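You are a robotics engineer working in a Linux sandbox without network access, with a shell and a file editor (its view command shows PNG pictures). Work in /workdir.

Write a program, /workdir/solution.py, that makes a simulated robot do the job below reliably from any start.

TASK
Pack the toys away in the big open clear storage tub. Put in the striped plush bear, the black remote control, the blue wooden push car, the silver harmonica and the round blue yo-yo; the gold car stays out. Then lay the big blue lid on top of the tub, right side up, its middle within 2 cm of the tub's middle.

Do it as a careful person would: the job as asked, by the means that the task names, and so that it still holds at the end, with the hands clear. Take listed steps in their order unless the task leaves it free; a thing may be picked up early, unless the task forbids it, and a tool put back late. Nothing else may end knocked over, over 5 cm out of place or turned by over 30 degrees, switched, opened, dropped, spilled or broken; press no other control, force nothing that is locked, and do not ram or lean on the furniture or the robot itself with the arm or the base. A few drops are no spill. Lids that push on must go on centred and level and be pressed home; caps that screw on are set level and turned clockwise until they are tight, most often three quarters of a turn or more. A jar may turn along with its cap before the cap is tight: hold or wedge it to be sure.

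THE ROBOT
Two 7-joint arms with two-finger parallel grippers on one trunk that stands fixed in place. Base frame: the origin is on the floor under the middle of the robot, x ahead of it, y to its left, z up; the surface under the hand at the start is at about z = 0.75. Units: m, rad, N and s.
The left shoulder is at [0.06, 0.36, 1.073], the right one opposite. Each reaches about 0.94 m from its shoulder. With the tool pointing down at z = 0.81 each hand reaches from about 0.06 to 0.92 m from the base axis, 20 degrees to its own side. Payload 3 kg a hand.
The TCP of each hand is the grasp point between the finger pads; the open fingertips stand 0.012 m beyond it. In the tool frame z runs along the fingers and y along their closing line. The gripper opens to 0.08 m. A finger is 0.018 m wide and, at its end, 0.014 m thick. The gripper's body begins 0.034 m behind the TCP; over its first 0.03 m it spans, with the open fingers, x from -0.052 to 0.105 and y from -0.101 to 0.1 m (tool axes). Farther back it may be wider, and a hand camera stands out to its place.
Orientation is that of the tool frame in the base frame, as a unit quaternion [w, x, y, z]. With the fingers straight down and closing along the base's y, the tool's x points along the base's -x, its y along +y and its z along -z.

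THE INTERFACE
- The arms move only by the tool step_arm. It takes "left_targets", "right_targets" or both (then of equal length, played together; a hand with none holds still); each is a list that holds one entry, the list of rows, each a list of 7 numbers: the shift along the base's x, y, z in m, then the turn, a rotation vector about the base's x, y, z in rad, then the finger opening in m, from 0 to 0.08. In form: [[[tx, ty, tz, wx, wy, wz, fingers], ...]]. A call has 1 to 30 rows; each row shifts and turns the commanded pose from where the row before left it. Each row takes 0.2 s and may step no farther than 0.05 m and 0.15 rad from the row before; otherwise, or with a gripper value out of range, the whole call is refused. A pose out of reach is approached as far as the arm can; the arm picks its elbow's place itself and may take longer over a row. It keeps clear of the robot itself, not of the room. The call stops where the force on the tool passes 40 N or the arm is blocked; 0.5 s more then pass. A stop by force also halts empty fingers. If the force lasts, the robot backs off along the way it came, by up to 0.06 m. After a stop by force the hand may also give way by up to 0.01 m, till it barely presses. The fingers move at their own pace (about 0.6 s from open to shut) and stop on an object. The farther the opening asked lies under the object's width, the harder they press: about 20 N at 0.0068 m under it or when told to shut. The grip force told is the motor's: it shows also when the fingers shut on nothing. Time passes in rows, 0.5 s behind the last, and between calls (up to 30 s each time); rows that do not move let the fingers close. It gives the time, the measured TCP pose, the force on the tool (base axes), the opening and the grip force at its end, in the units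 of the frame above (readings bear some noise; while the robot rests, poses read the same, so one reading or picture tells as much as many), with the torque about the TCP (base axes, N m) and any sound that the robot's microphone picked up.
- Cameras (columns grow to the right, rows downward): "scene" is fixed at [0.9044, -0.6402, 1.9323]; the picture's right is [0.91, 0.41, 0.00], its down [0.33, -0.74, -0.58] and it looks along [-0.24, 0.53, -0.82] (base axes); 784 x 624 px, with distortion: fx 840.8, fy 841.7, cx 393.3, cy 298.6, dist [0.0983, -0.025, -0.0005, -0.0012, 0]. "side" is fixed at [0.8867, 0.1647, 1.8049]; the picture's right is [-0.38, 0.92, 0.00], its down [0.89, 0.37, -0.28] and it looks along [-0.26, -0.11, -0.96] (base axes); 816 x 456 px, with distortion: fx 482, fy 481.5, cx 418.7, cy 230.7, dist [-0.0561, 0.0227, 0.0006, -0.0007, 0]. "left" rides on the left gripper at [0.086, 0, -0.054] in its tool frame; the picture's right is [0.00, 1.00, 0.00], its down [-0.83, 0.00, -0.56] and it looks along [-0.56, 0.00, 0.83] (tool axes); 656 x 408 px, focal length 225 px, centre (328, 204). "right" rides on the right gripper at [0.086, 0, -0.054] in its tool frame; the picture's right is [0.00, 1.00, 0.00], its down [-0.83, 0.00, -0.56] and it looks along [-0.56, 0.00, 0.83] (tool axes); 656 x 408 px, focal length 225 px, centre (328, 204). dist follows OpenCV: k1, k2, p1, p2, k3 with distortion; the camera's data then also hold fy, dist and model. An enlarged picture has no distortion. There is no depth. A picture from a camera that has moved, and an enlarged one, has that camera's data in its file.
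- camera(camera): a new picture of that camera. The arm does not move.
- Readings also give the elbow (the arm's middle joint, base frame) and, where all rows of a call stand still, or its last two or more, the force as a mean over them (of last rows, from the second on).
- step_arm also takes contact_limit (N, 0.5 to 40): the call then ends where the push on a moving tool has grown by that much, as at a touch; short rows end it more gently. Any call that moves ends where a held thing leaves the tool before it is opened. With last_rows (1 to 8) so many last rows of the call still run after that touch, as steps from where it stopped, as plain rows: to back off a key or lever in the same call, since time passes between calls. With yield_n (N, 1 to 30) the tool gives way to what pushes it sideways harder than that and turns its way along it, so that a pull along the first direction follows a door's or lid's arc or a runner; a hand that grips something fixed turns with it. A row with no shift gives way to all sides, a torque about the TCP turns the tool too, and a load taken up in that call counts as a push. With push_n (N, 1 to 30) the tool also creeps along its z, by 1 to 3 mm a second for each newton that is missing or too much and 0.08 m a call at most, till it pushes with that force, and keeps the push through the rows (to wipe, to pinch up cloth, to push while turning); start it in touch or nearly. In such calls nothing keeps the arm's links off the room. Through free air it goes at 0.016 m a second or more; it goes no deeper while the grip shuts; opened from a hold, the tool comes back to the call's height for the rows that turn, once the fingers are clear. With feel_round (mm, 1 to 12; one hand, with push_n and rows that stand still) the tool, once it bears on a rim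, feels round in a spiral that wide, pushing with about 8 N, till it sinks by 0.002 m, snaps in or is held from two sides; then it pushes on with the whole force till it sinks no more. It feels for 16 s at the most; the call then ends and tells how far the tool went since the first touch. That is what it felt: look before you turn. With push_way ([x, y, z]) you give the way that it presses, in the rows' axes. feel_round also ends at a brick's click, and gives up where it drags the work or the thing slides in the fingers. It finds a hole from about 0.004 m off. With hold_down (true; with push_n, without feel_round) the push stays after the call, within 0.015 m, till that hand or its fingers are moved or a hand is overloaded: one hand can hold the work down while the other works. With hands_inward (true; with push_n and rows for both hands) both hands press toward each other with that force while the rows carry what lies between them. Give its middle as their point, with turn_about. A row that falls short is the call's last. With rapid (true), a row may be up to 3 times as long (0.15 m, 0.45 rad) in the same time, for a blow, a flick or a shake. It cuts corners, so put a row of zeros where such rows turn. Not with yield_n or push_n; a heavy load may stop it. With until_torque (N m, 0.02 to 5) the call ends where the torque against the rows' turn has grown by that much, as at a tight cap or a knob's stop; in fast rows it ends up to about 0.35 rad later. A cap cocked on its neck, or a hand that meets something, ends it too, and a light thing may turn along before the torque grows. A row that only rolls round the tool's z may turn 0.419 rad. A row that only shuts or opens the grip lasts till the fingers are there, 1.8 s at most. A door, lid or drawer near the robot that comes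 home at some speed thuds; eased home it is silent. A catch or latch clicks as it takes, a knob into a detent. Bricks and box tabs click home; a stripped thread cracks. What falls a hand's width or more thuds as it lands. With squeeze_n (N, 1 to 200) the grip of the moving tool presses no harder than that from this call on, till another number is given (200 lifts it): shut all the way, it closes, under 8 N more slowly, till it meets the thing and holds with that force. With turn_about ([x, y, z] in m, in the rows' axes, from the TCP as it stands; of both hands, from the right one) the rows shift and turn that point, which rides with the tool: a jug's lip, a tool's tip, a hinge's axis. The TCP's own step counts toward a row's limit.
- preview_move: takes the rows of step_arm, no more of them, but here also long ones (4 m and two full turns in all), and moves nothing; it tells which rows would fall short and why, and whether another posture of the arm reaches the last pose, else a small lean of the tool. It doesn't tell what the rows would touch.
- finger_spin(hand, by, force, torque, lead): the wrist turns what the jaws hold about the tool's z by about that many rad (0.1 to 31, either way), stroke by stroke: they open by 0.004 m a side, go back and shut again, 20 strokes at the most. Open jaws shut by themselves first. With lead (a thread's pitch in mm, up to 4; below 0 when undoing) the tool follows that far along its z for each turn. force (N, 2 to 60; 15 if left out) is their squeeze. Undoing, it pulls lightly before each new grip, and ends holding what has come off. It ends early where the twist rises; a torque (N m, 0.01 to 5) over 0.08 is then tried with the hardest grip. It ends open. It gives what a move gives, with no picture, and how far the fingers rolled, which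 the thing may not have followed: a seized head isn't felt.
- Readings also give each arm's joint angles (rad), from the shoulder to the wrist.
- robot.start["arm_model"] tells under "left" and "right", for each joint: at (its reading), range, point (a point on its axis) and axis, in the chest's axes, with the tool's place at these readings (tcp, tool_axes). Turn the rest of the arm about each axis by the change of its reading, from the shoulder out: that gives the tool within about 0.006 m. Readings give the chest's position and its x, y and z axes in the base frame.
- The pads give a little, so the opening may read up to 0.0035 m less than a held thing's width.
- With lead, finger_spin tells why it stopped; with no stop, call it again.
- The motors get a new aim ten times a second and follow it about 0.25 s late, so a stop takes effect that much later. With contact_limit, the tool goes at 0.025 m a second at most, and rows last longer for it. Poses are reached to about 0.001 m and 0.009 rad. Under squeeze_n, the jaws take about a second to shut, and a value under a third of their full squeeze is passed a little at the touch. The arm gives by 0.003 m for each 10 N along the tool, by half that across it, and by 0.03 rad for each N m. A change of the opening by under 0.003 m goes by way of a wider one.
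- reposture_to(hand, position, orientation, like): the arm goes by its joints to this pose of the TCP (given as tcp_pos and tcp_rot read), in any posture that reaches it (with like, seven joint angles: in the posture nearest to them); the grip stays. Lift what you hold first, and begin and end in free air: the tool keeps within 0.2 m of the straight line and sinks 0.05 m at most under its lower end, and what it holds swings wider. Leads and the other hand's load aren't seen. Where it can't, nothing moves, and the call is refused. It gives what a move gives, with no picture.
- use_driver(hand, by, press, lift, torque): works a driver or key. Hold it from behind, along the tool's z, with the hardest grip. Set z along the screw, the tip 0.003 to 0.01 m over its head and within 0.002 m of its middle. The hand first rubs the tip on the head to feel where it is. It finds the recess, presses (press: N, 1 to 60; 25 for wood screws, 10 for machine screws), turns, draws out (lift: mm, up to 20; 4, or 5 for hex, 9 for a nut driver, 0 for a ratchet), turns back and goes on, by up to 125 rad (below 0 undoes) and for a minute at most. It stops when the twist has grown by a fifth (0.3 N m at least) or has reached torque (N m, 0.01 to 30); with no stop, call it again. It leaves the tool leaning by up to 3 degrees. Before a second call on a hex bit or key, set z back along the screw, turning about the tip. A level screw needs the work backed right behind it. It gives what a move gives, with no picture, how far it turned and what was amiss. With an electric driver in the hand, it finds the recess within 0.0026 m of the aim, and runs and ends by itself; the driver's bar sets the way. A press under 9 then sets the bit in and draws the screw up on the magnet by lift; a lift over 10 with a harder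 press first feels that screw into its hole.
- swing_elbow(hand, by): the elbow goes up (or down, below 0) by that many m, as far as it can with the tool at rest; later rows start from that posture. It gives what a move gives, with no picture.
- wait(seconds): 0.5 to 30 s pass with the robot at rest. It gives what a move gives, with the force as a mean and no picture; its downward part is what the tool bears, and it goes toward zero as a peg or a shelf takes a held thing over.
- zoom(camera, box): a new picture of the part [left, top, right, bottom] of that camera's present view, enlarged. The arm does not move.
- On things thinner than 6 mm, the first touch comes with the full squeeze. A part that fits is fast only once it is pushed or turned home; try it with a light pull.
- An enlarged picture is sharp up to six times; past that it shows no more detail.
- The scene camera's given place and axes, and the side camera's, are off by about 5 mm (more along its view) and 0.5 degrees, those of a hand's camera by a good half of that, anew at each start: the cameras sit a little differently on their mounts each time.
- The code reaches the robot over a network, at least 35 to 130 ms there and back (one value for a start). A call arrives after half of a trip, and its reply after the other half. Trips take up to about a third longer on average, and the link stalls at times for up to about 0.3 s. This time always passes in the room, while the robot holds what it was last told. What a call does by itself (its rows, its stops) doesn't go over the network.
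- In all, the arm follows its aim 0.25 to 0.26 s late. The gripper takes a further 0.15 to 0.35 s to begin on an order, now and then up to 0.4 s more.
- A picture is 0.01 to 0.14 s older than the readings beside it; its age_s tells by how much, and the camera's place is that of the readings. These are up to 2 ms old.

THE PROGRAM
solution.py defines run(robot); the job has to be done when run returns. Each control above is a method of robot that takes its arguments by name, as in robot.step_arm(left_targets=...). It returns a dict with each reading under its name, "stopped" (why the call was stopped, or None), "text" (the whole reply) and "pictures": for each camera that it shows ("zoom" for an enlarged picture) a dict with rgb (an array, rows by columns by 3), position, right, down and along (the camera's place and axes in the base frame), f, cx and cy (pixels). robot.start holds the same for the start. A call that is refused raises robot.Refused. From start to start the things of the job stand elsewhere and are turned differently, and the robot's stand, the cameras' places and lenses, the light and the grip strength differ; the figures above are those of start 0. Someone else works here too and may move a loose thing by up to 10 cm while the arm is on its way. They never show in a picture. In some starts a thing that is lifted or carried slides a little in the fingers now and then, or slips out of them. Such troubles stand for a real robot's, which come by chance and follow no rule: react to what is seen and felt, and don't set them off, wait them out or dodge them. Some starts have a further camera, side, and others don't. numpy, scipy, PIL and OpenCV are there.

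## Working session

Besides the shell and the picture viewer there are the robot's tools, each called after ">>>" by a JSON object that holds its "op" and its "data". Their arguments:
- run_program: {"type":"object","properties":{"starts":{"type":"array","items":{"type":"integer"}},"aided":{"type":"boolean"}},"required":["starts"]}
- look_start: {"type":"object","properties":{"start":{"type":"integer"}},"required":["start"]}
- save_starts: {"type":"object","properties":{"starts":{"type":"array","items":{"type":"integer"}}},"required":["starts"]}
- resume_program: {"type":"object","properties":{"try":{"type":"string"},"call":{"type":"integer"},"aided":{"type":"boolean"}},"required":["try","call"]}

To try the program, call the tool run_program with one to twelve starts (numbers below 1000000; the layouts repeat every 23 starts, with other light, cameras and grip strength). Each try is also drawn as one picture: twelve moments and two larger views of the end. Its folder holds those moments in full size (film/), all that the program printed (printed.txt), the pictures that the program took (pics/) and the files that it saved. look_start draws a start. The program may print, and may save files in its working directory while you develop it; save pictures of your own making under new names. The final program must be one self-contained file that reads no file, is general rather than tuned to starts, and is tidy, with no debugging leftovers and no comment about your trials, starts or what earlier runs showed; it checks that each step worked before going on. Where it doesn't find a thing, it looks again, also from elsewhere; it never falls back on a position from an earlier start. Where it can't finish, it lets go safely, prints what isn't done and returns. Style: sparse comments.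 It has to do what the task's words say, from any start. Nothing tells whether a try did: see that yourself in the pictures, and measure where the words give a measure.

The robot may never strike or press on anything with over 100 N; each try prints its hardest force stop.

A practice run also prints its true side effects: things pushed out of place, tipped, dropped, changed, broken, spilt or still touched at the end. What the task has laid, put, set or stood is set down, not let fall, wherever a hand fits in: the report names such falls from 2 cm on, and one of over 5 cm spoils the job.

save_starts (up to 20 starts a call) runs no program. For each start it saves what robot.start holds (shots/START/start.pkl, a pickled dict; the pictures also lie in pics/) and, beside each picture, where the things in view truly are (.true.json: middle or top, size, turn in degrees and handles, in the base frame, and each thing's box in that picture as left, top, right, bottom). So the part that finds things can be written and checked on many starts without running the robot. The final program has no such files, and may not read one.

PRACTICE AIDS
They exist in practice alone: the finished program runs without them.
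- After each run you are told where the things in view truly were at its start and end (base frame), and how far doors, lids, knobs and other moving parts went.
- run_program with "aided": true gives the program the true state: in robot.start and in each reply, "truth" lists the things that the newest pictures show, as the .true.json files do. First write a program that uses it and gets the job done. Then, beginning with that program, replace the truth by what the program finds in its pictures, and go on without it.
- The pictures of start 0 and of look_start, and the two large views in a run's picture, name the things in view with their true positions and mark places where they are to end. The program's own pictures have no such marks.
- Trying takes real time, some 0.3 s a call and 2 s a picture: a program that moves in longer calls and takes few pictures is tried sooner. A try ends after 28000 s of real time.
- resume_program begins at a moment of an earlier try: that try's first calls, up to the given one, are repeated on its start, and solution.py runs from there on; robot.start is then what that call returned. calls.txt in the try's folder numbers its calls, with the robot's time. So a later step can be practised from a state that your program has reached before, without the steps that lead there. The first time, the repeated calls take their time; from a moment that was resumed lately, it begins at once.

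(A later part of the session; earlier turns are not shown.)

>>> {"op": "run_program", "data": {"starts": [529,530,531,532,533,534,535,536,537,538,539,540]}}

```text
start 529: the program ran to its end; ended at 534 s after 227 calls; force stops 0; side effects: none; picture: runs/101_start529/film.png
truly, at the start (base frame, m): striped plush bear middle [0.68, -0.143, 0.78]; clear storage tub middle [0.562, 0.225, 0.804], turned 159.0 degrees; blue wooden push car middle [0.812, 0.374, 0.785], turned -168.0 degrees; black remote control middle [0.772, -0.191, 0.765], turned 111.0 degrees; yo-yo middle [0.771, 0.215, 0.768], turned -81.0 degrees; harmonica middle [0.697, 0.013, 0.76], turned -14.0 degrees; blue tub lid middle [0.42, -0.098, 0.757], turned -90.0 degrees; left car door middle [0.77, -0.306, 0.779], turned to 0.0 degrees (shut 0.0, open 60.0); rear axle middle [0.713, -0.34, 0.765], turned to -0.0 degrees (shut 0.0, open 360.0); black reverse key middle [0.786, -0.188, 0.766], slid to -0.0 (shut 0.0, open 0.002); orange forward key middle [0.799, -0.216, 0.767], slid to -0.0 (shut 0.0, open 0.002); gold toy car middle [0.765, -0.339, 0.781], turned -89.0 degrees; right car door middle [0.771, -0.373, 0.779], turned to 0.0 degrees (shut 0.0, open 60.0); battery middle [0.61, 0.435, 0.761], turned 3.0 degrees; left front wheel middle [0.817, -0.302, 0.765], turned to 0.0 degrees (shut 0.0, open 360.0); battery middle [0.61, 0.47, 0.761], turned 0.0 degrees
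truly, at the end (base frame, m): striped plush bear middle [0.505, 0.249, 0.784]; clear storage tub middle [0.562, 0.225, 0.804], turned 159.0 degrees; blue wooden push car middle [0.608, 0.198, 0.789], turned -111.0 degrees; black remote control middle [0.557, 0.193, 0.769], turned 71.0 degrees; yo-yo middle [0.576, 0.287, 0.772], turned -3.0 degrees; harmonica middle [0.555, 0.181, 0.796], turned 69.0 degrees; blue tub lid middle [0.562, 0.225, 0.857], turned -110.0 degrees; sponge middle [0.6, 0.645, 0.766]; battery middle [0.61, 0.505, 0.761], turned -3.0 degrees; battery middle [0.61, 0.47, 0.761], turned 0.0 degrees; plastic cup middle [0.725, 0.67, 0.8], turned -90.0 degrees; white battery tray middle [0.61, 0.47, 0.757], turned -90.0 degrees; battery middle [0.61, 0.435, 0.761], turned 3.0 degrees; surface spray bottle trigger middle [0.894, 0.67, 0.93], turned to -0.0 degrees (shut 0.0, open 20.0); kitchen scale tare button middle [0.779, 0.47, 0.769], slid to -0.0 (shut 0.0, open 0.002); small steel screwdriver middle [0.741, -0.444, 0.754], turned -149.0 degrees
truly, parts that move: left car door turns from 0 (shut) to 60 (open) degrees: 0 at the start, 0 to 0 on the way, 0 at the end; rear axle turns from 0 (shut) to 360 (open) degrees: -0 at the start, -0 to -0 on the way, -0 at the end; black reverse key slides from 0 (shut) to 2 (open) mm: -0 at the start, -0 to -0 on the way, -0 at the end; orange forward key slides from 0 (shut) to 2 (open) mm: -0 at the start, -0 to -0 on the way, -0 at the end; right car door turns from 0 (shut) to 60 (open) degrees: 0 at the start, 0 to 0 on the way, 0 at the end; left front wheel turns from 0 (shut) to 360 (open) degrees: 0 at the start, 0 to 0 on the way, 0 at the end; front push car wheels turns from 0 (shut)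 to 360 (open) degrees: 0 at the start, -2 to 0 on the way, -1.5 at the end; kitchen scale tare button slides from 0 (shut) to 2 (open) mm: -0 at the start, -0 to -0 on the way, -0 at the end

start 530: the program ran to its end; ended at 490 s after 207 calls; force stops 0; side effects: none; picture: runs/101_start530/film.png
truly, at the start (base frame, m): striped plush bear middle [0.607, -0.129, 0.78]; clear storage tub middle [0.524, 0.132, 0.804], turned -168.0 degrees; blue wooden push car middle [0.939, 0.319, 0.785], turned -37.0 degrees; black remote control middle [0.816, -0.159, 0.765], turned -94.0 degrees; yo-yo middle [0.902, 0.171, 0.768], turned -148.0 degrees; harmonica middle [0.723, 0.02, 0.76], turned 86.0 degrees; blue tub lid middle [0.378, -0.19, 0.757], turned -90.0 degrees; battery middle [0.61, 0.385, 0.761], turned 3.0 degrees; battery middle [0.61, 0.42, 0.761], turned 0.0 degrees; white battery tray middle [0.61, 0.42, 0.757], turned -90.0 degrees; battery middle [0.61, 0.455, 0.761], turned -3.0 degrees; kitchen scale tare button middle [0.779, 0.42, 0.769], slid to -0.0 (shut 0.0, open 0.002); sponge middle [0.6, 0.595, 0.766]
truly, at the end (base frame, m): striped plush bear middle [0.457, 0.123, 0.784]; clear storage tub middle [0.524, 0.131, 0.804], turned -168.0 degrees; blue wooden push car middle [0.578, 0.15, 0.789], turned 101.0 degrees; black remote control middle [0.523, 0.165, 0.769], turned -78.0 degrees; yo-yo middle [0.547, 0.068, 0.772], turned 77.0 degrees; harmonica middle [0.521, 0.167, 0.795], turned 102.0 degrees; blue tub lid middle [0.524, 0.131, 0.857], turned -78.0 degrees; sponge middle [0.6, 0.595, 0.766]; plastic cup middle [0.725, 0.62, 0.8], turned -90.0 degrees; battery middle [0.61, 0.455, 0.761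], turned -3.0 degrees; battery middle [0.61, 0.42, 0.761], turned 0.0 degrees; white battery tray middle [0.61, 0.42, 0.757], turned -90.0 degrees; small steel screwdriver middle [0.698, -0.535, 0.754], turned -149.0 degrees; rear axle middle [0.671, -0.432, 0.765], turned to -0.0 degrees (shut 0.0, open 360.0); right car door middle [0.729, -0.465, 0.779], turned to 0.0 degrees (shut 0.0, open 60.0); battery middle [0.61, 0.385, 0.761], turned 3.0 degrees
truly, parts that move: kitchen scale tare button slides from 0 (shut) to 2 (open) mm: -0 at the start, -0 to -0 on the way, -0 at the end; rear axle turns from 0 (shut) to 360 (open) degrees: -0 at the start, -0 to -0 on the way, -0 at the end; left car door turns from 0 (shut) to 60 (open) degrees: 0 at the start, 0 to 0 on the way, 0 at the end; left front wheel turns from 0 (shut) to 360 (open) degrees: 0 at the start, 0 to 0 on the way, 0 at the end; black reverse key slides from 0 (shut) to 2 (open) mm: -0 at the start, -0 to -0 on the way, -0 at the end; right car door turns from 0 (shut) to 60 (open) degrees: 0 at the start, 0 to 0 on the way, 0 at the end; orange forward key slides from 0 (shut) to 2 (open) mm: -0 at the start, -0 to -0 on the way, -0 at the end; surface spray bottle trigger turns from 0 (shut) to 20 (open) degrees: -0 at the start, -0 to -0 on the way, -0 at the end

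start 531: the program ran to its end; ended at 496 s after 204 calls; force stops 0; side effects: none; picture: runs/101_start531/film.png
truly, at the start (base frame, m): striped plush bear middle [0.601, -0.147, 0.78]; clear storage tub middle [0.49, 0.112, 0.804], turned -90.0 degrees; blue wooden push car middle [0.583, 0.287, 0.785], turned 173.0 degrees; black remote control middle [0.696, -0.261, 0.765], turned 154.0 degrees; yo-yo middle [0.67, 0.163, 0.768], turned -131.0 degrees; harmonica middle [0.679, 0.059, 0.76], turned -82.0 degrees; blue tub lid middle [0.37, -0.208, 0.757], turned -90.0 degrees; orange forward key middle [0.732, -0.261, 0.767], slid to -0.0 (shut 0.0, open 0.002); front push car wheels middle [0.545, 0.292, 0.766], turned to 0.0 degrees (shut 0.0, open 360.0); rear push car wheels middle [0.621, 0.282, 0.766], turned to 0.0 degrees (shut 0.0, open 360.0); left car door middle [0.72, -0.416, 0.779], turned to 0.0 degrees (shut 0.0, open 60.0); battery middle [0.56, 0.435, 0.761], turned 3.0 degrees; rear axle middle [0.663, -0.45, 0.765], turned to -0.0 degrees (shut 0.0, open 360.0)
truly, at the end (base frame, m): striped plush bear middle [0.489, 0.182, 0.785]; clear storage tub middle [0.489, 0.113, 0.804], turned -90.0 degrees; blue wooden push car middle [0.48, 0.055, 0.789], turned 174.0 degrees; black remote control middle [0.453, 0.108, 0.769], turned 1.0 degrees; yo-yo middle [0.55, 0.131, 0.772], turned 20.0 degrees; harmonica middle [0.451, 0.11, 0.795], turned 180.0 degrees; blue tub lid middle [0.489, 0.113, 0.857], turned -88.0 degrees; sponge middle [0.55, 0.645, 0.766]; plastic cup middle [0.675, 0.67, 0.8], turned -90.0 degrees; battery middle [0.56, 0.505, 0.761], turned -3.0 degrees; battery middle [0.56, 0.47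, 0.761], turned 0.0 degrees; white battery tray middle [0.56, 0.47, 0.757], turned -90.0 degrees; battery middle [0.56, 0.435, 0.761], turned 3.0 degrees; surface spray bottle trigger middle [0.844, 0.67, 0.93], turned to -0.0 degrees (shut 0.0, open 20.0); rear axle middle [0.663, -0.45, 0.765], turned to -0.0 degrees (shut 0.0, open 360.0); small steel screwdriver middle [0.69, -0.553, 0.754], turned -149.0 degrees
truly, parts that move: orange forward key slides from 0 (shut) to 2 (open) mm: -0 at the start, -0 to -0 on the way, -0 at the end; front push car wheels turns from 0 (shut) to 360 (open) degrees: 0 at the start, -23.6 to 0.3 on the way, -18.3 at the end; rear push car wheels turns from 0 (shut) to 360 (open) degrees: 0 at the start, -72.4 to 0.3 on the way, -64.3 at the end; left car door turns from 0 (shut) to 60 (open) degrees: 0 at the start, 0 to 0 on the way, 0 at the end; rear axle turns from 0 (shut) to 360 (open) degrees: -0 at the start, -0 to -0 on the way, -0 at the end; black reverse key slides from 0 (shut) to 2 (open) mm: -0 at the start, -0 to -0 on the way, -0 at the end; clear pencil case lid turns from 0 (shut) to 110 (open) degrees: 134.7 at the start, 134.7 to 134.7 on the way, 134.7 at the end; left front wheel turns from 0 (shut) to 360 (open) degrees: 0 at the start, 0 to 0 on the way, 0 at the end

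start 532: the program ran to its end; ended at 561 s after 228 calls; force stops 0; side effects: none; picture: runs/101_start532/film.png
truly, at the start (base frame, m): striped plush bear middle [0.715, -0.239, 0.78]; clear storage tub middle [0.567, 0.218, 0.804], turned -142.0 degrees; blue wooden push car middle [0.864, 0.319, 0.785], turned -51.0 degrees; black remote control middle [0.725, -0.071, 0.765], turned 92.0 degrees; yo-yo middle [0.88, 0.033, 0.768], turned 162.0 degrees; harmonica middle [0.837, -0.095, 0.76], turned -87.0 degrees; blue tub lid middle [0.42, -0.184, 0.757], turned -90.0 degrees; battery middle [0.61, 0.435, 0.761], turned 3.0 degrees; battery middle [0.61, 0.47, 0.761], turned 0.0 degrees; white battery tray middle [0.61, 0.47, 0.757], turned -90.0 degrees; battery middle [0.61, 0.505, 0.761], turned -3.0 degrees
truly, at the end (base frame, m): striped plush bear middle [0.603, 0.166, 0.784]; clear storage tub middle [0.566, 0.221, 0.804], turned -142.0 degrees; blue wooden push car middle [0.543, 0.267, 0.789], turned 38.0 degrees; black remote control middle [0.585, 0.237, 0.769], turned 40.0 degrees; yo-yo middle [0.518, 0.183, 0.772], turned -174.0 degrees; harmonica middle [0.599, 0.246, 0.795], turned 39.0 degrees; blue tub lid middle [0.566, 0.22, 0.857], turned -52.0 degrees; sponge middle [0.6, 0.645, 0.766]; battery middle [0.61, 0.505, 0.761], turned -3.0 degrees; battery middle [0.61, 0.47, 0.761], turned 0.0 degrees; plastic cup middle [0.725, 0.67, 0.8], turned -90.0 degrees; white battery tray middle [0.61, 0.47, 0.757], turned -90.0 degrees; battery middle [0.61, 0.435, 0.761], turned 3.0 degrees; surface spray bottle trigger middle [0.894, 0.67, 0.93], turned to -0.0 degrees (shut 0.0, open 20.0); rear axle middle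 [0.713, -0.425, 0.765], turned to -0.0 degrees (shut 0.0, open 360.0); small steel screwdriver middle [0.741, -0.529, 0.754], turned -149.0 degrees
truly, parts that move: orange forward key slides from 0 (shut) to 2 (open) mm: -0 at the start, -0 to -0 on the way, -0 at the end; rear axle turns from 0 (shut) to 360 (open) degrees: -0 at the start, -0 to -0 on the way, -0 at the end; black reverse key slides from 0 (shut) to 2 (open) mm: -0 at the start, -0 to -0 on the way, -0 at the end; left car door turns from 0 (shut) to 60 (open) degrees: 0 at the start, 0 to 0 on the way, 0 at the end; left front wheel turns from 0 (shut) to 360 (open) degrees: 0 at the start, 0 to 0 on the way, 0 at the end; right car door turns from 0 (shut) to 60 (open) degrees: 0 at the start, 0 to 0 on the way, 0 at the end; rear push car wheels turns from 0 (shut) to 360 (open) degrees: 0 at the start, -7.6 to 3.9 on the way, 3.9 at the end; front push car wheels turns from 0 (shut) to 360 (open) degrees: 0 at the start, -4.1 to 7.6 on the way, 7.6 at the end

start 533: the program ran to its end; ended at 471 s after 194 calls; force stops 0; side effects: none; picture: runs/101_start533/film.png
truly, at the start (base frame, m): striped plush bear middle [0.641, -0.208, 0.78]; clear storage tub middle [0.473, 0.134, 0.804], turned 76.0 degrees; blue wooden push car middle [0.737, 0.199, 0.785], turned 168.0 degrees; black remote control middle [0.858, -0.032, 0.765], turned -159.0 degrees; yo-yo middle [0.713, 0.036, 0.768], turned 165.0 degrees; harmonica middle [0.854, 0.082, 0.76], turned 149.0 degrees; blue tub lid middle [0.404, -0.19, 0.757], turned -90.0 degrees; battery middle [0.56, 0.385, 0.761], turned 3.0 degrees; battery middle [0.56, 0.42, 0.761], turned 0.0 degrees; white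 battery tray middle [0.56, 0.42, 0.757], turned -90.0 degrees; battery middle [0.56, 0.455, 0.761], turned -3.0 degrees; front push car wheels middle [0.7, 0.207, 0.766], turned to 0.0 degrees (shut 0.0, open 360.0)
truly, at the end (base frame, m): striped plush bear middle [0.454, 0.072, 0.785]; clear storage tub middle [0.475, 0.138, 0.804], turned 76.0 degrees; blue wooden push car middle [0.473, 0.193, 0.789], turned 162.0 degrees; black remote control middle [0.444, 0.153, 0.769], turned -16.0 degrees; yo-yo middle [0.541, 0.11, 0.772], turned -78.0 degrees; harmonica middle [0.436, 0.153, 0.795], turned -16.0 degrees; blue tub lid middle [0.475, 0.138, 0.857], turned -105.0 degrees; sponge middle [0.55, 0.595, 0.766]; plastic cup middle [0.675, 0.62, 0.8], turned -90.0 degrees; battery middle [0.56, 0.455, 0.761], turned -3.0 degrees; surface spray bottle trigger middle [0.844, 0.62, 0.93], turned to -0.0 degrees (shut 0.0, open 20.0); battery middle [0.56, 0.42, 0.761], turned 0.0 degrees; white battery tray middle [0.56, 0.42, 0.757], turned -90.0 degrees; battery middle [0.56, 0.385, 0.761], turned 3.0 degrees; rear axle middle [0.697, -0.432, 0.765], turned to -0.0 degrees (shut 0.0, open 360.0); small steel screwdriver middle [0.724, -0.535, 0.754], turned -149.0 degrees
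truly, parts that move: front push car wheels turns from 0 (shut) to 360 (open) degrees: 0 at the start, -5.2 to 23.6 on the way, 23.6 at the end; rear axle turns from 0 (shut) to 360 (open) degrees: -0 at the start, -0 to -0 on the way, -0 at the end; rear push car wheels turns from 0 (shut) to 360 (open) degrees: 0 at the start, -5.2 to 24.1 on the way, 24.1 at the end; kitchen scale tare button slides from 0 (shut) to 2 (open) mm: -0 at the start, -0 to -0 on the way, -0 at the end; left car door turns from 0 (shut) to 60 (open) degrees: 0 at the start, 0 to 0 on the way, 0 at the end; clear pencil case lid turns from 0 (shut) to 110 (open) degrees: 134.7 at the start, 134.7 to 134.7 on the way, 134.7 at the end; left front wheel turns from 0 (shut) to 360 (open) degrees: 0 at the start, 0 to 0 on the way, 0 at the end; black reverse key slides from 0 (shut) to 2 (open) mm: -0 at the start, -0 to -0 on the way, -0 at the end

start 534: the program ran to its end; ended at 376 s after 159 calls; force stops 0; side effects: none; picture: runs/101_start534/film.png
truly, at the start (base frame, m): striped plush bear middle [0.647, -0.083, 0.78]; clear storage tub middle [0.513, 0.163, 0.804], turned -4.0 degrees; blue wooden push car middle [0.777, 0.265, 0.785], turned -119.0 degrees; black remote control middle [0.643, -0.251, 0.765], turned -85.0 degrees; yo-yo middle [0.774, 0.149, 0.768], turned 30.0 degrees; harmonica middle [0.83, 0.037, 0.76], turned -58.0 degrees; blue tub lid middle [0.414, -0.19, 0.757], turned -90.0 degrees; orange forward key middle [0.625, -0.22, 0.767], slid to -0.0 (shut 0.0, open 0.002); black reverse key middle [0.629, -0.25, 0.766], slid to -0.0 (shut 0.0, open 0.002); battery middle [0.56, 0.385, 0.761], turned 3.0 degrees; battery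 middle [0.56, 0.42, 0.761], turned 0.0 degrees; front push car wheels middle [0.759, 0.232, 0.766], turned to 0.0 degrees (shut 0.0, open 360.0); white battery tray middle [0.56, 0.42, 0.757], turned -90.0 degrees; battery middle [0.56, 0.455, 0.761], turned -3.0 degrees; kitchen scale tare button middle [0.729, 0.42, 0.769], slid to -0.0 (shut 0.0, open 0.002); rear push car wheels middle [0.795, 0.298, 0.766], turned to 0.0 degrees (shut 0.0, open 360.0)
truly, at the end (base frame, m): striped plush bear middle [0.505, 0.094, 0.785]; clear storage tub middle [0.513, 0.162, 0.804], turned -4.0 degrees; blue wooden push car middle [0.513, 0.218, 0.789], turned 171.0 degrees; black remote control middle [0.48, 0.168, 0.769], turned -4.0 degrees; yo-yo middle [0.584, 0.137, 0.779], turned -19.0 degrees; harmonica middle [0.473, 0.165, 0.795], turned 177.0 degrees; blue tub lid middle [0.513, 0.162, 0.857], turned -94.0 degrees; sponge middle [0.55, 0.595, 0.766]; plastic cup middle [0.675, 0.62, 0.8], turned -90.0 degrees; battery middle [0.56, 0.455, 0.761], turned -3.0 degrees; surface spray bottle trigger middle [0.844, 0.62, 0.93], turned to -0.0 degrees (shut 0.0, open 20.0); battery middle [0.56, 0.42, 0.761], turned 0.0 degrees; white battery tray middle [0.56, 0.42, 0.757], turned -90.0 degrees; battery middle [0.56, 0.385, 0.761], turned 3.0 degrees; rear axle middle [0.708, -0.432, 0.765], turned to -0.0 degrees (shut 0.0, open 360.0); small steel screwdriver middle [0.735, -0.535, 0.754], turned -149.0 degrees
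truly, parts that move: orange forward key slides from 0 (shut) to 2 (open) mm: -0 at the start, -0 to -0 on the way, -0 at the end; black reverse key slides from 0 (shut) to 2 (open) mm: -0 at the start, -0 to -0 on the way, -0 at the end; front push car wheels turns from 0 (shut) to 360 (open) degrees: 0 at the start, -8.5 to 1.9 on the way, -8.5 at the end; kitchen scale tare button slides from 0 (shut) to 2 (open) mm: -0 at the start, -0 to -0 on the way, -0 at the end; rear push car wheels turns from 0 (shut) to 360 (open) degrees: 0 at the start, -10.4 to 2.3 on the way, -10.4 at the end; rear axle turns from 0 (shut) to 360 (open) degrees: -0 at the start, -0 to -0 on the way, -0 at the end; left car door turns from 0 (shut) to 60 (open) degrees: 0 at the start, 0 to 0 on the way, 0 at the end; clear pencil case lid turns from 0 (shut) to 110 (open) degrees: 134.7 at the start, 134.7 to 134.7 on the way, 134.7 at the end

start 535: the program ran to its end; ended at 513 s after 224 calls; force stops 0; side effects: none; picture: runs/101_start535/film.png
truly, at the start (base frame, m): striped plush bear middle [0.601, -0.128, 0.78]; clear storage tub middle [0.47, 0.224, 0.804], turned -83.0 degrees; blue wooden push car middle [0.718, 0.311, 0.785], turned 81.0 degrees; black remote control middle [0.74, -0.226, 0.765], turned 79.0 degrees; yo-yo middle [0.867, 0.026, 0.768], turned -90.0 degrees; harmonica middle [0.713, 0.006, 0.76], turned 92.0 degrees; blue tub lid middle [0.337, -0.14, 0.757], turned -90.0 degrees
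truly, at the end (base frame, m): striped plush bear middle [0.48, 0.164, 0.785]; clear storage tub middle [0.468, 0.23, 0.804], turned -83.0 degrees; blue wooden push car middle [0.452, 0.287, 0.789], turned -170.0 degrees; black remote control middle [0.438, 0.229, 0.769], turned 7.0 degrees; yo-yo middle [0.531, 0.234, 0.772], turned 98.0 degrees; harmonica middle [0.434, 0.23, 0.795], turned 7.0 degrees; blue tub lid middle [0.468, 0.229, 0.857], turned -82.0 degrees; sponge middle [0.55, 0.645, 0.766]; plastic cup middle [0.675, 0.67, 0.8], turned -90.0 degrees; battery middle [0.56, 0.505, 0.761], turned -3.0 degrees; battery middle [0.56, 0.47, 0.761], turned 0.0 degrees; white battery tray middle [0.56, 0.47, 0.757], turned -90.0 degrees; battery middle [0.56, 0.435, 0.761], turned 3.0 degrees; surface spray bottle trigger middle [0.844, 0.67, 0.93], turned to -0.0 degrees (shut 0.0, open 20.0); small steel screwdriver middle [0.657, -0.485, 0.754], turned -149.0 degrees; right car door middle [0.688, -0.415, 0.779], turned to 0.0 degrees (shut 0.0, open 60.0)
truly, parts that move: rear axle turns from 0 (shut) to 360 (open) degrees: -0 at the start, -0 to -0 on the way, -0 at the end; left car door turns from 0 (shut) to 60 (open) degrees: 0 at the start, 0 to 0 on the way, 0 at the end; rear push car wheels turns from 0 (shut) to 360 (open) degrees: 0 at the start, -5 to 0 on the way, -4.3 at the end; right car door turns from 0 (shut) to 60 (open) degrees: 0 at the start, 0 to 0 on the way, 0 at the end; front push car wheels turns from 0 (shut) to 360 (open) degrees: 0 at the start, -7.1 to 0 on the way, -5.2 at the end; left front wheel turns from 0 (shut) to 360 (open) degrees: 0 at the start, 0 to 0 on the way, 0 at the end; right front wheel turns from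 0 (shut) to 360 (open) degrees: 0 at the start, 0 to 0 on the way, 0 at the end; clear pencil case lid turns from 0 (shut) to 110 (open) degrees: 134.7 at the start, 134.7 to 134.7 on the way, 134.7 at the end

start 536: the program ran to its end; ended at 649 s after 271 calls; force stops 0; side effects: none; picture: runs/101_start536/film.png
truly, at the start (base frame, m): striped plush bear middle [0.641, -0.214, 0.78]; clear storage tub middle [0.57, 0.151, 0.804], turned 86.0 degrees; blue wooden push car middle [0.742, 0.348, 0.785], turned -33.0 degrees; black remote control middle [0.771, -0.181, 0.765], turned -108.0 degrees; yo-yo middle [0.884, 0.127, 0.768], turned 110.0 degrees; harmonica middle [0.884, 0.028, 0.76], turned 141.0 degrees; blue tub lid middle [0.401, -0.14, 0.757], turned -90.0 degrees; battery middle [0.56, 0.435, 0.761], turned 3.0 degrees; rear push car wheels middle [0.71, 0.369, 0.766], turned to 0.0 degrees (shut 0.0, open 360.0); battery middle [0.56, 0.47, 0.761], turned 0.0 degrees; white battery tray middle [0.56, 0.47, 0.757], turned -90.0 degrees; battery middle [0.56, 0.505, 0.761], turned -3.0 degrees; front push car wheels middle [0.774, 0.327, 0.766], turned to 0.0 degrees (shut 0.0, open 360.0); rear axle middle [0.694, -0.382, 0.765], turned to -0.0 degrees (shut 0.0, open 360.0); left car door middle [0.751, -0.348, 0.779], turned to 0.0 degrees (shut 0.0, open 60.0); gold toy car middle [0.746, -0.381, 0.781], turned -89.0 degrees
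truly, at the end (base frame, m): striped plush bear middle [0.569, 0.084, 0.786]; clear storage tub middle [0.57, 0.151, 0.804], turned 86.0 degrees; blue wooden push car middle [0.579, 0.204, 0.789], turned -6.0 degrees; black remote control middle [0.606, 0.152, 0.769], turned 176.0 degrees; yo-yo middle [0.503, 0.144, 0.772], turned -119.0 degrees; harmonica middle [0.61, 0.152, 0.795], turned 176.0 degrees; blue tub lid middle [0.57, 0.151, 0.857], turned -94.0 degrees; sponge middle [0.55, 0.645, 0.766]; plastic cup middle [0.675, 0.67, 0.8], turned -90.0 degrees; battery middle [0.56, 0.505, 0.761], turned -3.0 degrees; battery middle [0.56, 0.47, 0.761], turned 0.0 degrees; white battery tray middle [0.56, 0.47, 0.757], turned -90.0 degrees; battery middle [0.56, 0.435, 0.761], turned 3.0 degrees; surface spray bottle trigger middle [0.844, 0.67, 0.93], turned to -0.0 degrees (shut 0.0, open 20.0); kitchen scale tare button middle [0.729, 0.47, 0.769], slid to -0.0 (shut 0.0, open 0.002); small steel screwdriver middle [0.721, -0.485, 0.754], turned -149.0 degrees
truly, parts that move: rear push car wheels turns from 0 (shut) to 360 (open) degrees: 0 at the start, -9 to 3.2 on the way, -8.3 at the end; front push car wheels turns from 0 (shut) to 360 (open) degrees: 0 at the start, -0.9 to 4.2 on the way, -0.2 at the end; rear axle turns from 0 (shut) to 360 (open) degrees: -0 at the start, -0 to -0 on the way, -0 at the end; left car door turns from 0 (shut) to 60 (open) degrees: 0 at the start, 0 to 0 on the way, 0 at the end; black reverse key slides from 0 (shut) to 2 (open) mm: -0 at the start, -0 to -0 on the way, -0 at the end; right car door turns from 0 (shut) to 60 (open) degrees: 0 at the start, 0 to 0 on the way, 0 at the end; orange forward key slides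 from 0 (shut) to 2 (open) mm: -0 at the start, -0 to -0 on the way, -0 at the end; left front wheel turns from 0 (shut) to 360 (open) degrees: 0 at the start, 0 to 0 on the way, 0 at the end

start 537: the program ran to its end; ended at 535 s after 225 calls; force stops 0; side effects: none; picture: runs/101_start537/film.png
truly, at the start (base frame, m): striped plush bear middle [0.591, -0.215, 0.78]; clear storage tub middle [0.49, 0.226, 0.804], turned -90.0 degrees; blue wooden push car middle [0.847, 0.36, 0.785], turned -32.0 degrees; black remote control middle [0.758, -0.196, 0.765], turned 4.0 degrees; yo-yo middle [0.862, 0.082, 0.768], turned 140.0 degrees; harmonica middle [0.678, 0.052, 0.76], turned 108.0 degrees; blue tub lid middle [0.37, -0.094, 0.757], turned -90.0 degrees; battery middle [0.56, 0.435, 0.761], turned 3.0 degrees; battery middle [0.56, 0.47, 0.761], turned 0.0 degrees; left car door middle [0.72, -0.302, 0.779], turned to 0.0 degrees (shut 0.0, open 60.0); white battery tray middle [0.56, 0.47, 0.757], turned -90.0 degrees; rear axle middle [0.663, -0.336, 0.765], turned to -0.0 degrees (shut 0.0, open 360.0); gold toy car middle [0.715, -0.335, 0.781], turned -89.0 degrees; battery middle [0.56, 0.505, 0.761], turned -3.0 degrees; orange forward key middle [0.726, -0.214, 0.767], slid to -0.0 (shut 0.0, open 0.002); right car door middle [0.721, -0.369, 0.779], turned to 0.0 degrees (shut 0.0, open 60.0)
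truly, at the end (base frame, m): striped plush bear middle [0.493, 0.161, 0.786]; clear storage tub middle [0.489, 0.227, 0.804], turned -90.0 degrees; blue wooden push car middle [0.479, 0.286, 0.789], turned -177.0 degrees; black remote control middle [0.455, 0.236, 0.769], turned -2.0 degrees; yo-yo middle [0.557, 0.217, 0.772], turned -46.0 degrees; harmonica middle [0.455, 0.232, 0.795], turned 179.0 degrees; blue tub lid middle [0.489, 0.228, 0.857], turned -90.0 degrees; sponge middle [0.55, 0.645, 0.766]; plastic cup middle [0.675, 0.67, 0.8], turned -90.0 degrees; battery middle [0.56, 0.505, 0.761], turned -3.0 degrees; battery middle [0.56, 0.47, 0.761], turned 0.0 degrees; white battery tray middle [0.56, 0.47, 0.757], turned -90.0 degrees; battery middle [0.56, 0.435, 0.761], turned 3.0 degrees; surface spray bottle trigger middle [0.844, 0.67, 0.93], turned to -0.0 degrees (shut 0.0, open 20.0); kitchen scale tare button middle [0.729, 0.47, 0.769], slid to -0.0 (shut 0.0, open 0.002); small steel screwdriver middle [0.691, -0.44, 0.754], turned -149.0 degrees
truly, parts that move: left car door turns from 0 (shut) to 60 (open) degrees: 0 at the start, 0 to 0 on the way, 0 at the end; rear axle turns from 0 (shut) to 360 (open) degrees: -0 at the start, -0 to -0 on the way, -0 at the end; orange forward key slides from 0 (shut) to 2 (open) mm: -0 at the start, -0 to -0 on the way, -0 at the end; right car door turns from 0 (shut) to 60 (open) degrees: 0 at the start, 0 to 0 on the way, 0 at the end; left front wheel turns from 0 (shut) to 360 (open) degrees: 0 at the start, 0 to 0 on the way, 0 at the end; black reverse key slides from 0 (shut) to 2 (open) mm: -0 at the start, -0 to -0 on the way, -0 at the end; right front wheel turns from 0 (shut) to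 360 (open) degrees: 0 at the start, 0 to 0 on the way, 0 at the end; kitchen scale tare button slides from 0 (shut) to 2 (open) mm: -0 at the start, -0 to -0 on the way, -0 at the end

start 538: the program ran to its end; ended at 422 s after 174 calls; force stops 0; side effects: none; picture: runs/101_start538/film.png
truly, at the start (base frame, m): striped plush bear middle [0.675, -0.039, 0.78]; clear storage tub middle [0.453, 0.13, 0.804], turned -90.0 degrees; blue wooden push car middle [0.676, 0.138, 0.785], turned 18.0 degrees; black remote control middle [0.651, -0.29, 0.765], turned -177.0 degrees; yo-yo middle [0.791, 0.268, 0.768], turned -146.0 degrees; harmonica middle [0.835, 0.084, 0.76], turned -133.0 degrees; blue tub lid middle [0.333, -0.19, 0.757], turned -90.0 degrees; battery middle [0.56, 0.385, 0.761], turned 3.0 degrees; battery middle [0.56, 0.42, 0.761], turned 0.0 degrees; white battery tray middle [0.56, 0.42, 0.757], turned -90.0 degrees; battery middle [0.56, 0.455, 0.761], turned -3.0 degrees; kitchen scale tare button middle [0.729, 0.42, 0.769], slid to -0.0 (shut 0.0, open 0.002); rear push car wheels middle [0.64, 0.126, 0.766], turned to -0.0 degrees (shut 0.0, open 360.0); front push car wheels middle [0.712, 0.15, 0.766], turned to -0.0 degrees (shut 0.0, open 360.0); sponge middle [0.55, 0.595, 0.766]; black reverse key middle [0.652, -0.275, 0.766], slid to -0.0 (shut 0.0, open 0.002)
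truly, at the end (base frame, m): striped plush bear middle [0.451, 0.197, 0.785]; clear storage tub middle [0.454, 0.128, 0.804], turned -90.0 degrees; blue wooden push car middle [0.449, 0.069, 0.789], turned -1.0 degrees; black remote control middle [0.489, 0.123, 0.769], turned -179.0 degrees; yo-yo middle [0.384, 0.137, 0.772], turned -151.0 degrees; harmonica middle [0.487, 0.124, 0.795], turned 180.0 degrees; blue tub lid middle [0.454, 0.129, 0.857], turned -90.0 degrees; sponge middle [0.55, 0.595, 0.766]; plastic cup middle [0.675, 0.62, 0.8], turned -90.0 degrees; battery middle [0.56, 0.455, 0.761], turned -3.0 degrees; surface spray bottle trigger middle [0.844, 0.62, 0.93], turned to -0.0 degrees (shut 0.0, open 20.0); small steel screwdriver middle [0.654, -0.535, 0.754], turned -149.0 degrees; battery middle [0.56, 0.42, 0.761], turned 0.0 degrees; right car door middle [0.685, -0.465, 0.779], turned to 0.0 degrees (shut 0.0, open 60.0); rear axle middle [0.627, -0.432, 0.765], turned to -0.0 degrees (shut 0.0, open 360.0); white battery tray middle [0.56, 0.42, 0.757], turned -90.0 degrees
truly, parts that move: kitchen scale tare button slides from 0 (shut) to 2 (open) mm: -0 at the start, -0 to -0 on the way, -0 at the end; rear push car wheels turns from 0 (shut) to 360 (open) degrees: -0 at the start, -48.9 to -0 on the way, -48.9 at the end; front push car wheels turns from 0 (shut) to 360 (open) degrees: -0 at the start, -21.6 to 1.4 on the way, -21.6 at the end; black reverse key slides from 0 (shut) to 2 (open) mm: -0 at the start, -0 to -0 on the way, -0 at the end; orange forward key slides from 0 (shut) to 2 (open) mm: -0 at the start, -0 to -0 on the way, -0 at the end; rear axle turns from 0 (shut) to 360 (open) degrees: -0 at the start, -0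 to -0 on the way, -0 at the end; left car door turns from 0 (shut) to 60 (open) degrees: 0 at the start, 0 to 0 on the way, 0 at the end; left front wheel turns from 0 (shut) to 360 (open) degrees: 0 at the start, 0 to 0 on the way, 0 at the end

start 539: the program ran to its end; ended at 462 s after 195 calls; force stops 0; side effects: none; picture: runs/101_start539/film.png
truly, at the start (base frame, m): striped plush bear middle [0.593, -0.158, 0.78]; clear storage tub middle [0.525, 0.224, 0.804], turned 124.0 degrees; blue wooden push car middle [0.932, 0.156, 0.785], turned 108.0 degrees; black remote control middle [0.805, -0.13, 0.765], turned -145.0 degrees; yo-yo middle [0.791, 0.248, 0.768], turned 71.0 degrees; harmonica middle [0.832, 0.085, 0.76], turned 45.0 degrees; blue tub lid middle [0.383, -0.14, 0.757], turned -90.0 degrees; left car door middle [0.733, -0.348, 0.779], turned to 0.0 degrees (shut 0.0, open 60.0); gold toy car middle [0.728, -0.381, 0.781], turned -89.0 degrees; rear axle middle [0.676, -0.382, 0.765], turned to -0.0 degrees (shut 0.0, open 360.0); black reverse key middle [0.799, -0.117, 0.766], slid to -0.0 (shut 0.0, open 0.002); left front wheel middle [0.78, -0.344, 0.765], turned to 0.0 degrees (shut 0.0, open 360.0); right car door middle [0.734, -0.415, 0.779], turned to 0.0 degrees (shut 0.0, open 60.0); orange forward key middle [0.823, -0.098, 0.767], slid to -0.0 (shut 0.0, open 0.002); battery middle [0.61, 0.435, 0.761], turned 3.0 degrees; battery middle [0.61, 0.47, 0.761], turned 0.0 degrees
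truly, at the end (base frame, m): striped plush bear middle [0.471, 0.184, 0.786]; clear storage tub middle [0.525, 0.224, 0.804], turned 124.0 degrees; blue wooden push car middle [0.57, 0.263, 0.789], turned 126.0 degrees; black remote control middle [0.513, 0.246, 0.769], turned -56.0 degrees; yo-yo middle [0.552, 0.163, 0.772], turned 18.0 degrees; harmonica middle [0.506, 0.255, 0.795], turned 124.0 degrees; blue tub lid middle [0.524, 0.224, 0.857], turned -57.0 degrees; sponge middle [0.6, 0.645, 0.766]; battery middle [0.61, 0.505, 0.761], turned -3.0 degrees; battery middle [0.61, 0.47, 0.761], turned 0.0 degrees; plastic cup middle [0.725, 0.67, 0.8], turned -90.0 degrees; white battery tray middle [0.61, 0.47, 0.757], turned -90.0 degrees; battery middle [0.61, 0.435, 0.761], turned 3.0 degrees; small steel screwdriver middle [0.703, -0.485, 0.754], turned -149.0 degrees; surface spray bottle trigger middle [0.894, 0.67, 0.93], turned to -0.0 degrees (shut 0.0, open 20.0); right car door middle [0.734, -0.415, 0.779], turned to 0.0 degrees (shut 0.0, open 60.0)
truly, parts that move: left car door turns from 0 (shut) to 60 (open) degrees: 0 at the start, 0 to 0 on the way, 0 at the end; rear axle turns from 0 (shut) to 360 (open) degrees: -0 at the start, -0 to -0 on the way, -0 at the end; black reverse key slides from 0 (shut) to 2 (open) mm: -0 at the start, -0 to -0 on the way, -0 at the end; left front wheel turns from 0 (shut) to 360 (open) degrees: 0 at the start, 0 to 0 on the way, 0 at the end; right car door turns from 0 (shut) to 60 (open) degrees: 0 at the start, 0 to 0 on the way, 0 at the end; orange forward key slides from 0 (shut) to 2 (open) mm: -0 at the start, -0 to -0 on the way, -0 at the end; front push car wheels turns from 0 (shut) to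 360 (open) degrees: 0 at the start, -11 to 6 on the way, -7.3 at the end; kitchen scale tare button slides from 0 (shut) to 2 (open) mm: -0 at the start, -0 to -0 on the way, -0 at the end

start 540: the program ran to its end; ended at 439 s after 175 calls; force stops 0; side effects: none; picture: runs/101_start540/film.png
truly, at the start (base frame, m): striped plush bear middle [0.609, -0.372, 0.78]; clear storage tub middle [0.486, 0.017, 0.804], turned 16.0 degrees; blue wooden push car middle [0.621, 0.271, 0.785], turned -50.0 degrees; black remote control middle [0.737, -0.196, 0.765], turned 44.0 degrees; yo-yo middle [0.779, 0.081, 0.768], turned 19.0 degrees; harmonica middle [0.859, 0.01, 0.76], turned -6.0 degrees; blue tub lid middle [0.37, -0.275, 0.757], turned -90.0 degrees; front push car wheels middle [0.646, 0.242, 0.766], turned to -0.0 degrees (shut 0.0, open 360.0); rear push car wheels middle [0.596, 0.3, 0.766], turned to -0.0 degrees (shut 0.0, open 360.0); battery middle [0.56, 0.385, 0.761], turned 3.0 degrees; orange forward key middle [0.724, -0.231, 0.767], slid to -0.0 (shut 0.0, open 0.002); kitchen scale tare button middle [0.729, 0.42, 0.769], slid to -0.0 (shut 0.0, open 0.002); battery middle [0.56, 0.42, 0.761], turned 0.0 degrees; left car door middle [0.72, -0.481, 0.779], turned to 0.0 degrees (shut 0.0, open 60.0); white battery tray middle [0.56, 0.42, 0.757], turned -90.0 degrees; rear axle middle [0.663, -0.516, 0.765], turned to -0.0 degrees (shut 0.0, open 360.0)
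truly, at the end (base frame, m): striped plush bear middle [0.423, 0.005, 0.784]; clear storage tub middle [0.486, 0.018, 0.804], turned 16.0 degrees; blue wooden push car middle [0.538, 0.043, 0.789], turned 106.0 degrees; black remote control middle [0.481, 0.036, 0.769], turned 106.0 degrees; yo-yo middle [0.518, -0.044, 0.772], turned -76.0 degrees; harmonica middle [0.475, 0.058, 0.794], turned -74.0 degrees; blue tub lid middle [0.486, 0.019, 0.857], turned -73.0 degrees; plastic cup middle [0.675, 0.62, 0.8], turned -90.0 degrees; battery middle [0.56, 0.455, 0.761], turned -3.0 degrees; rear axle middle [0.663, -0.516, 0.765], turned to -0.0 degrees (shut 0.0, open 360.0); surface spray bottle trigger middle [0.844, 0.62, 0.93], turned to -0.0 degrees (shut 0.0, open 20.0); right car door middle [0.721, -0.548, 0.779], turned to 0.0 degrees (shut 0.0, open 60.0); battery middle [0.56, 0.42, 0.761], turned 0.0 degrees; gold toy car middle [0.715, -0.515, 0.781], turned -89.0 degrees; white battery tray middle [0.56, 0.42, 0.757], turned -90.0 degrees; small steel screwdriver middle [0.691, -0.62, 0.754], turned -149.0 degrees
truly, parts that move: front push car wheels turns from 0 (shut) to 360 (open) degrees: -0 at the start, -4.6 to -0 on the way, -4.6 at the end; rear push car wheels turns from 0 (shut) to 360 (open) degrees: -0 at the start, -6.1 to -0 on the way, -6.1 at the end; orange forward key slides from 0 (shut) to 2 (open) mm: -0 at the start, -0 to -0 on the way, -0 at the end; kitchen scale tare button slides from 0 (shut) to 2 (open) mm: -0 at the start, -0 to -0 on the way, -0 at the end; left car door turns from 0 (shut) to 60 (open) degrees: 0 at the start, 0 to 0 on the way, 0 at the end; rear axle turns from 0 (shut) to 360 (open) degrees: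 -0 at the start, -0 to -0 on the way, -0 at the end; clear pencil case lid turns from 0 (shut) to 110 (open) degrees: 134.7 at the start, 134.7 to 134.7 on the way, 134.7 at the end; right car door turns from 0 (shut) to 60 (open) degrees: 0 at the start, 0 to 0 on the way, 0 at the end
```

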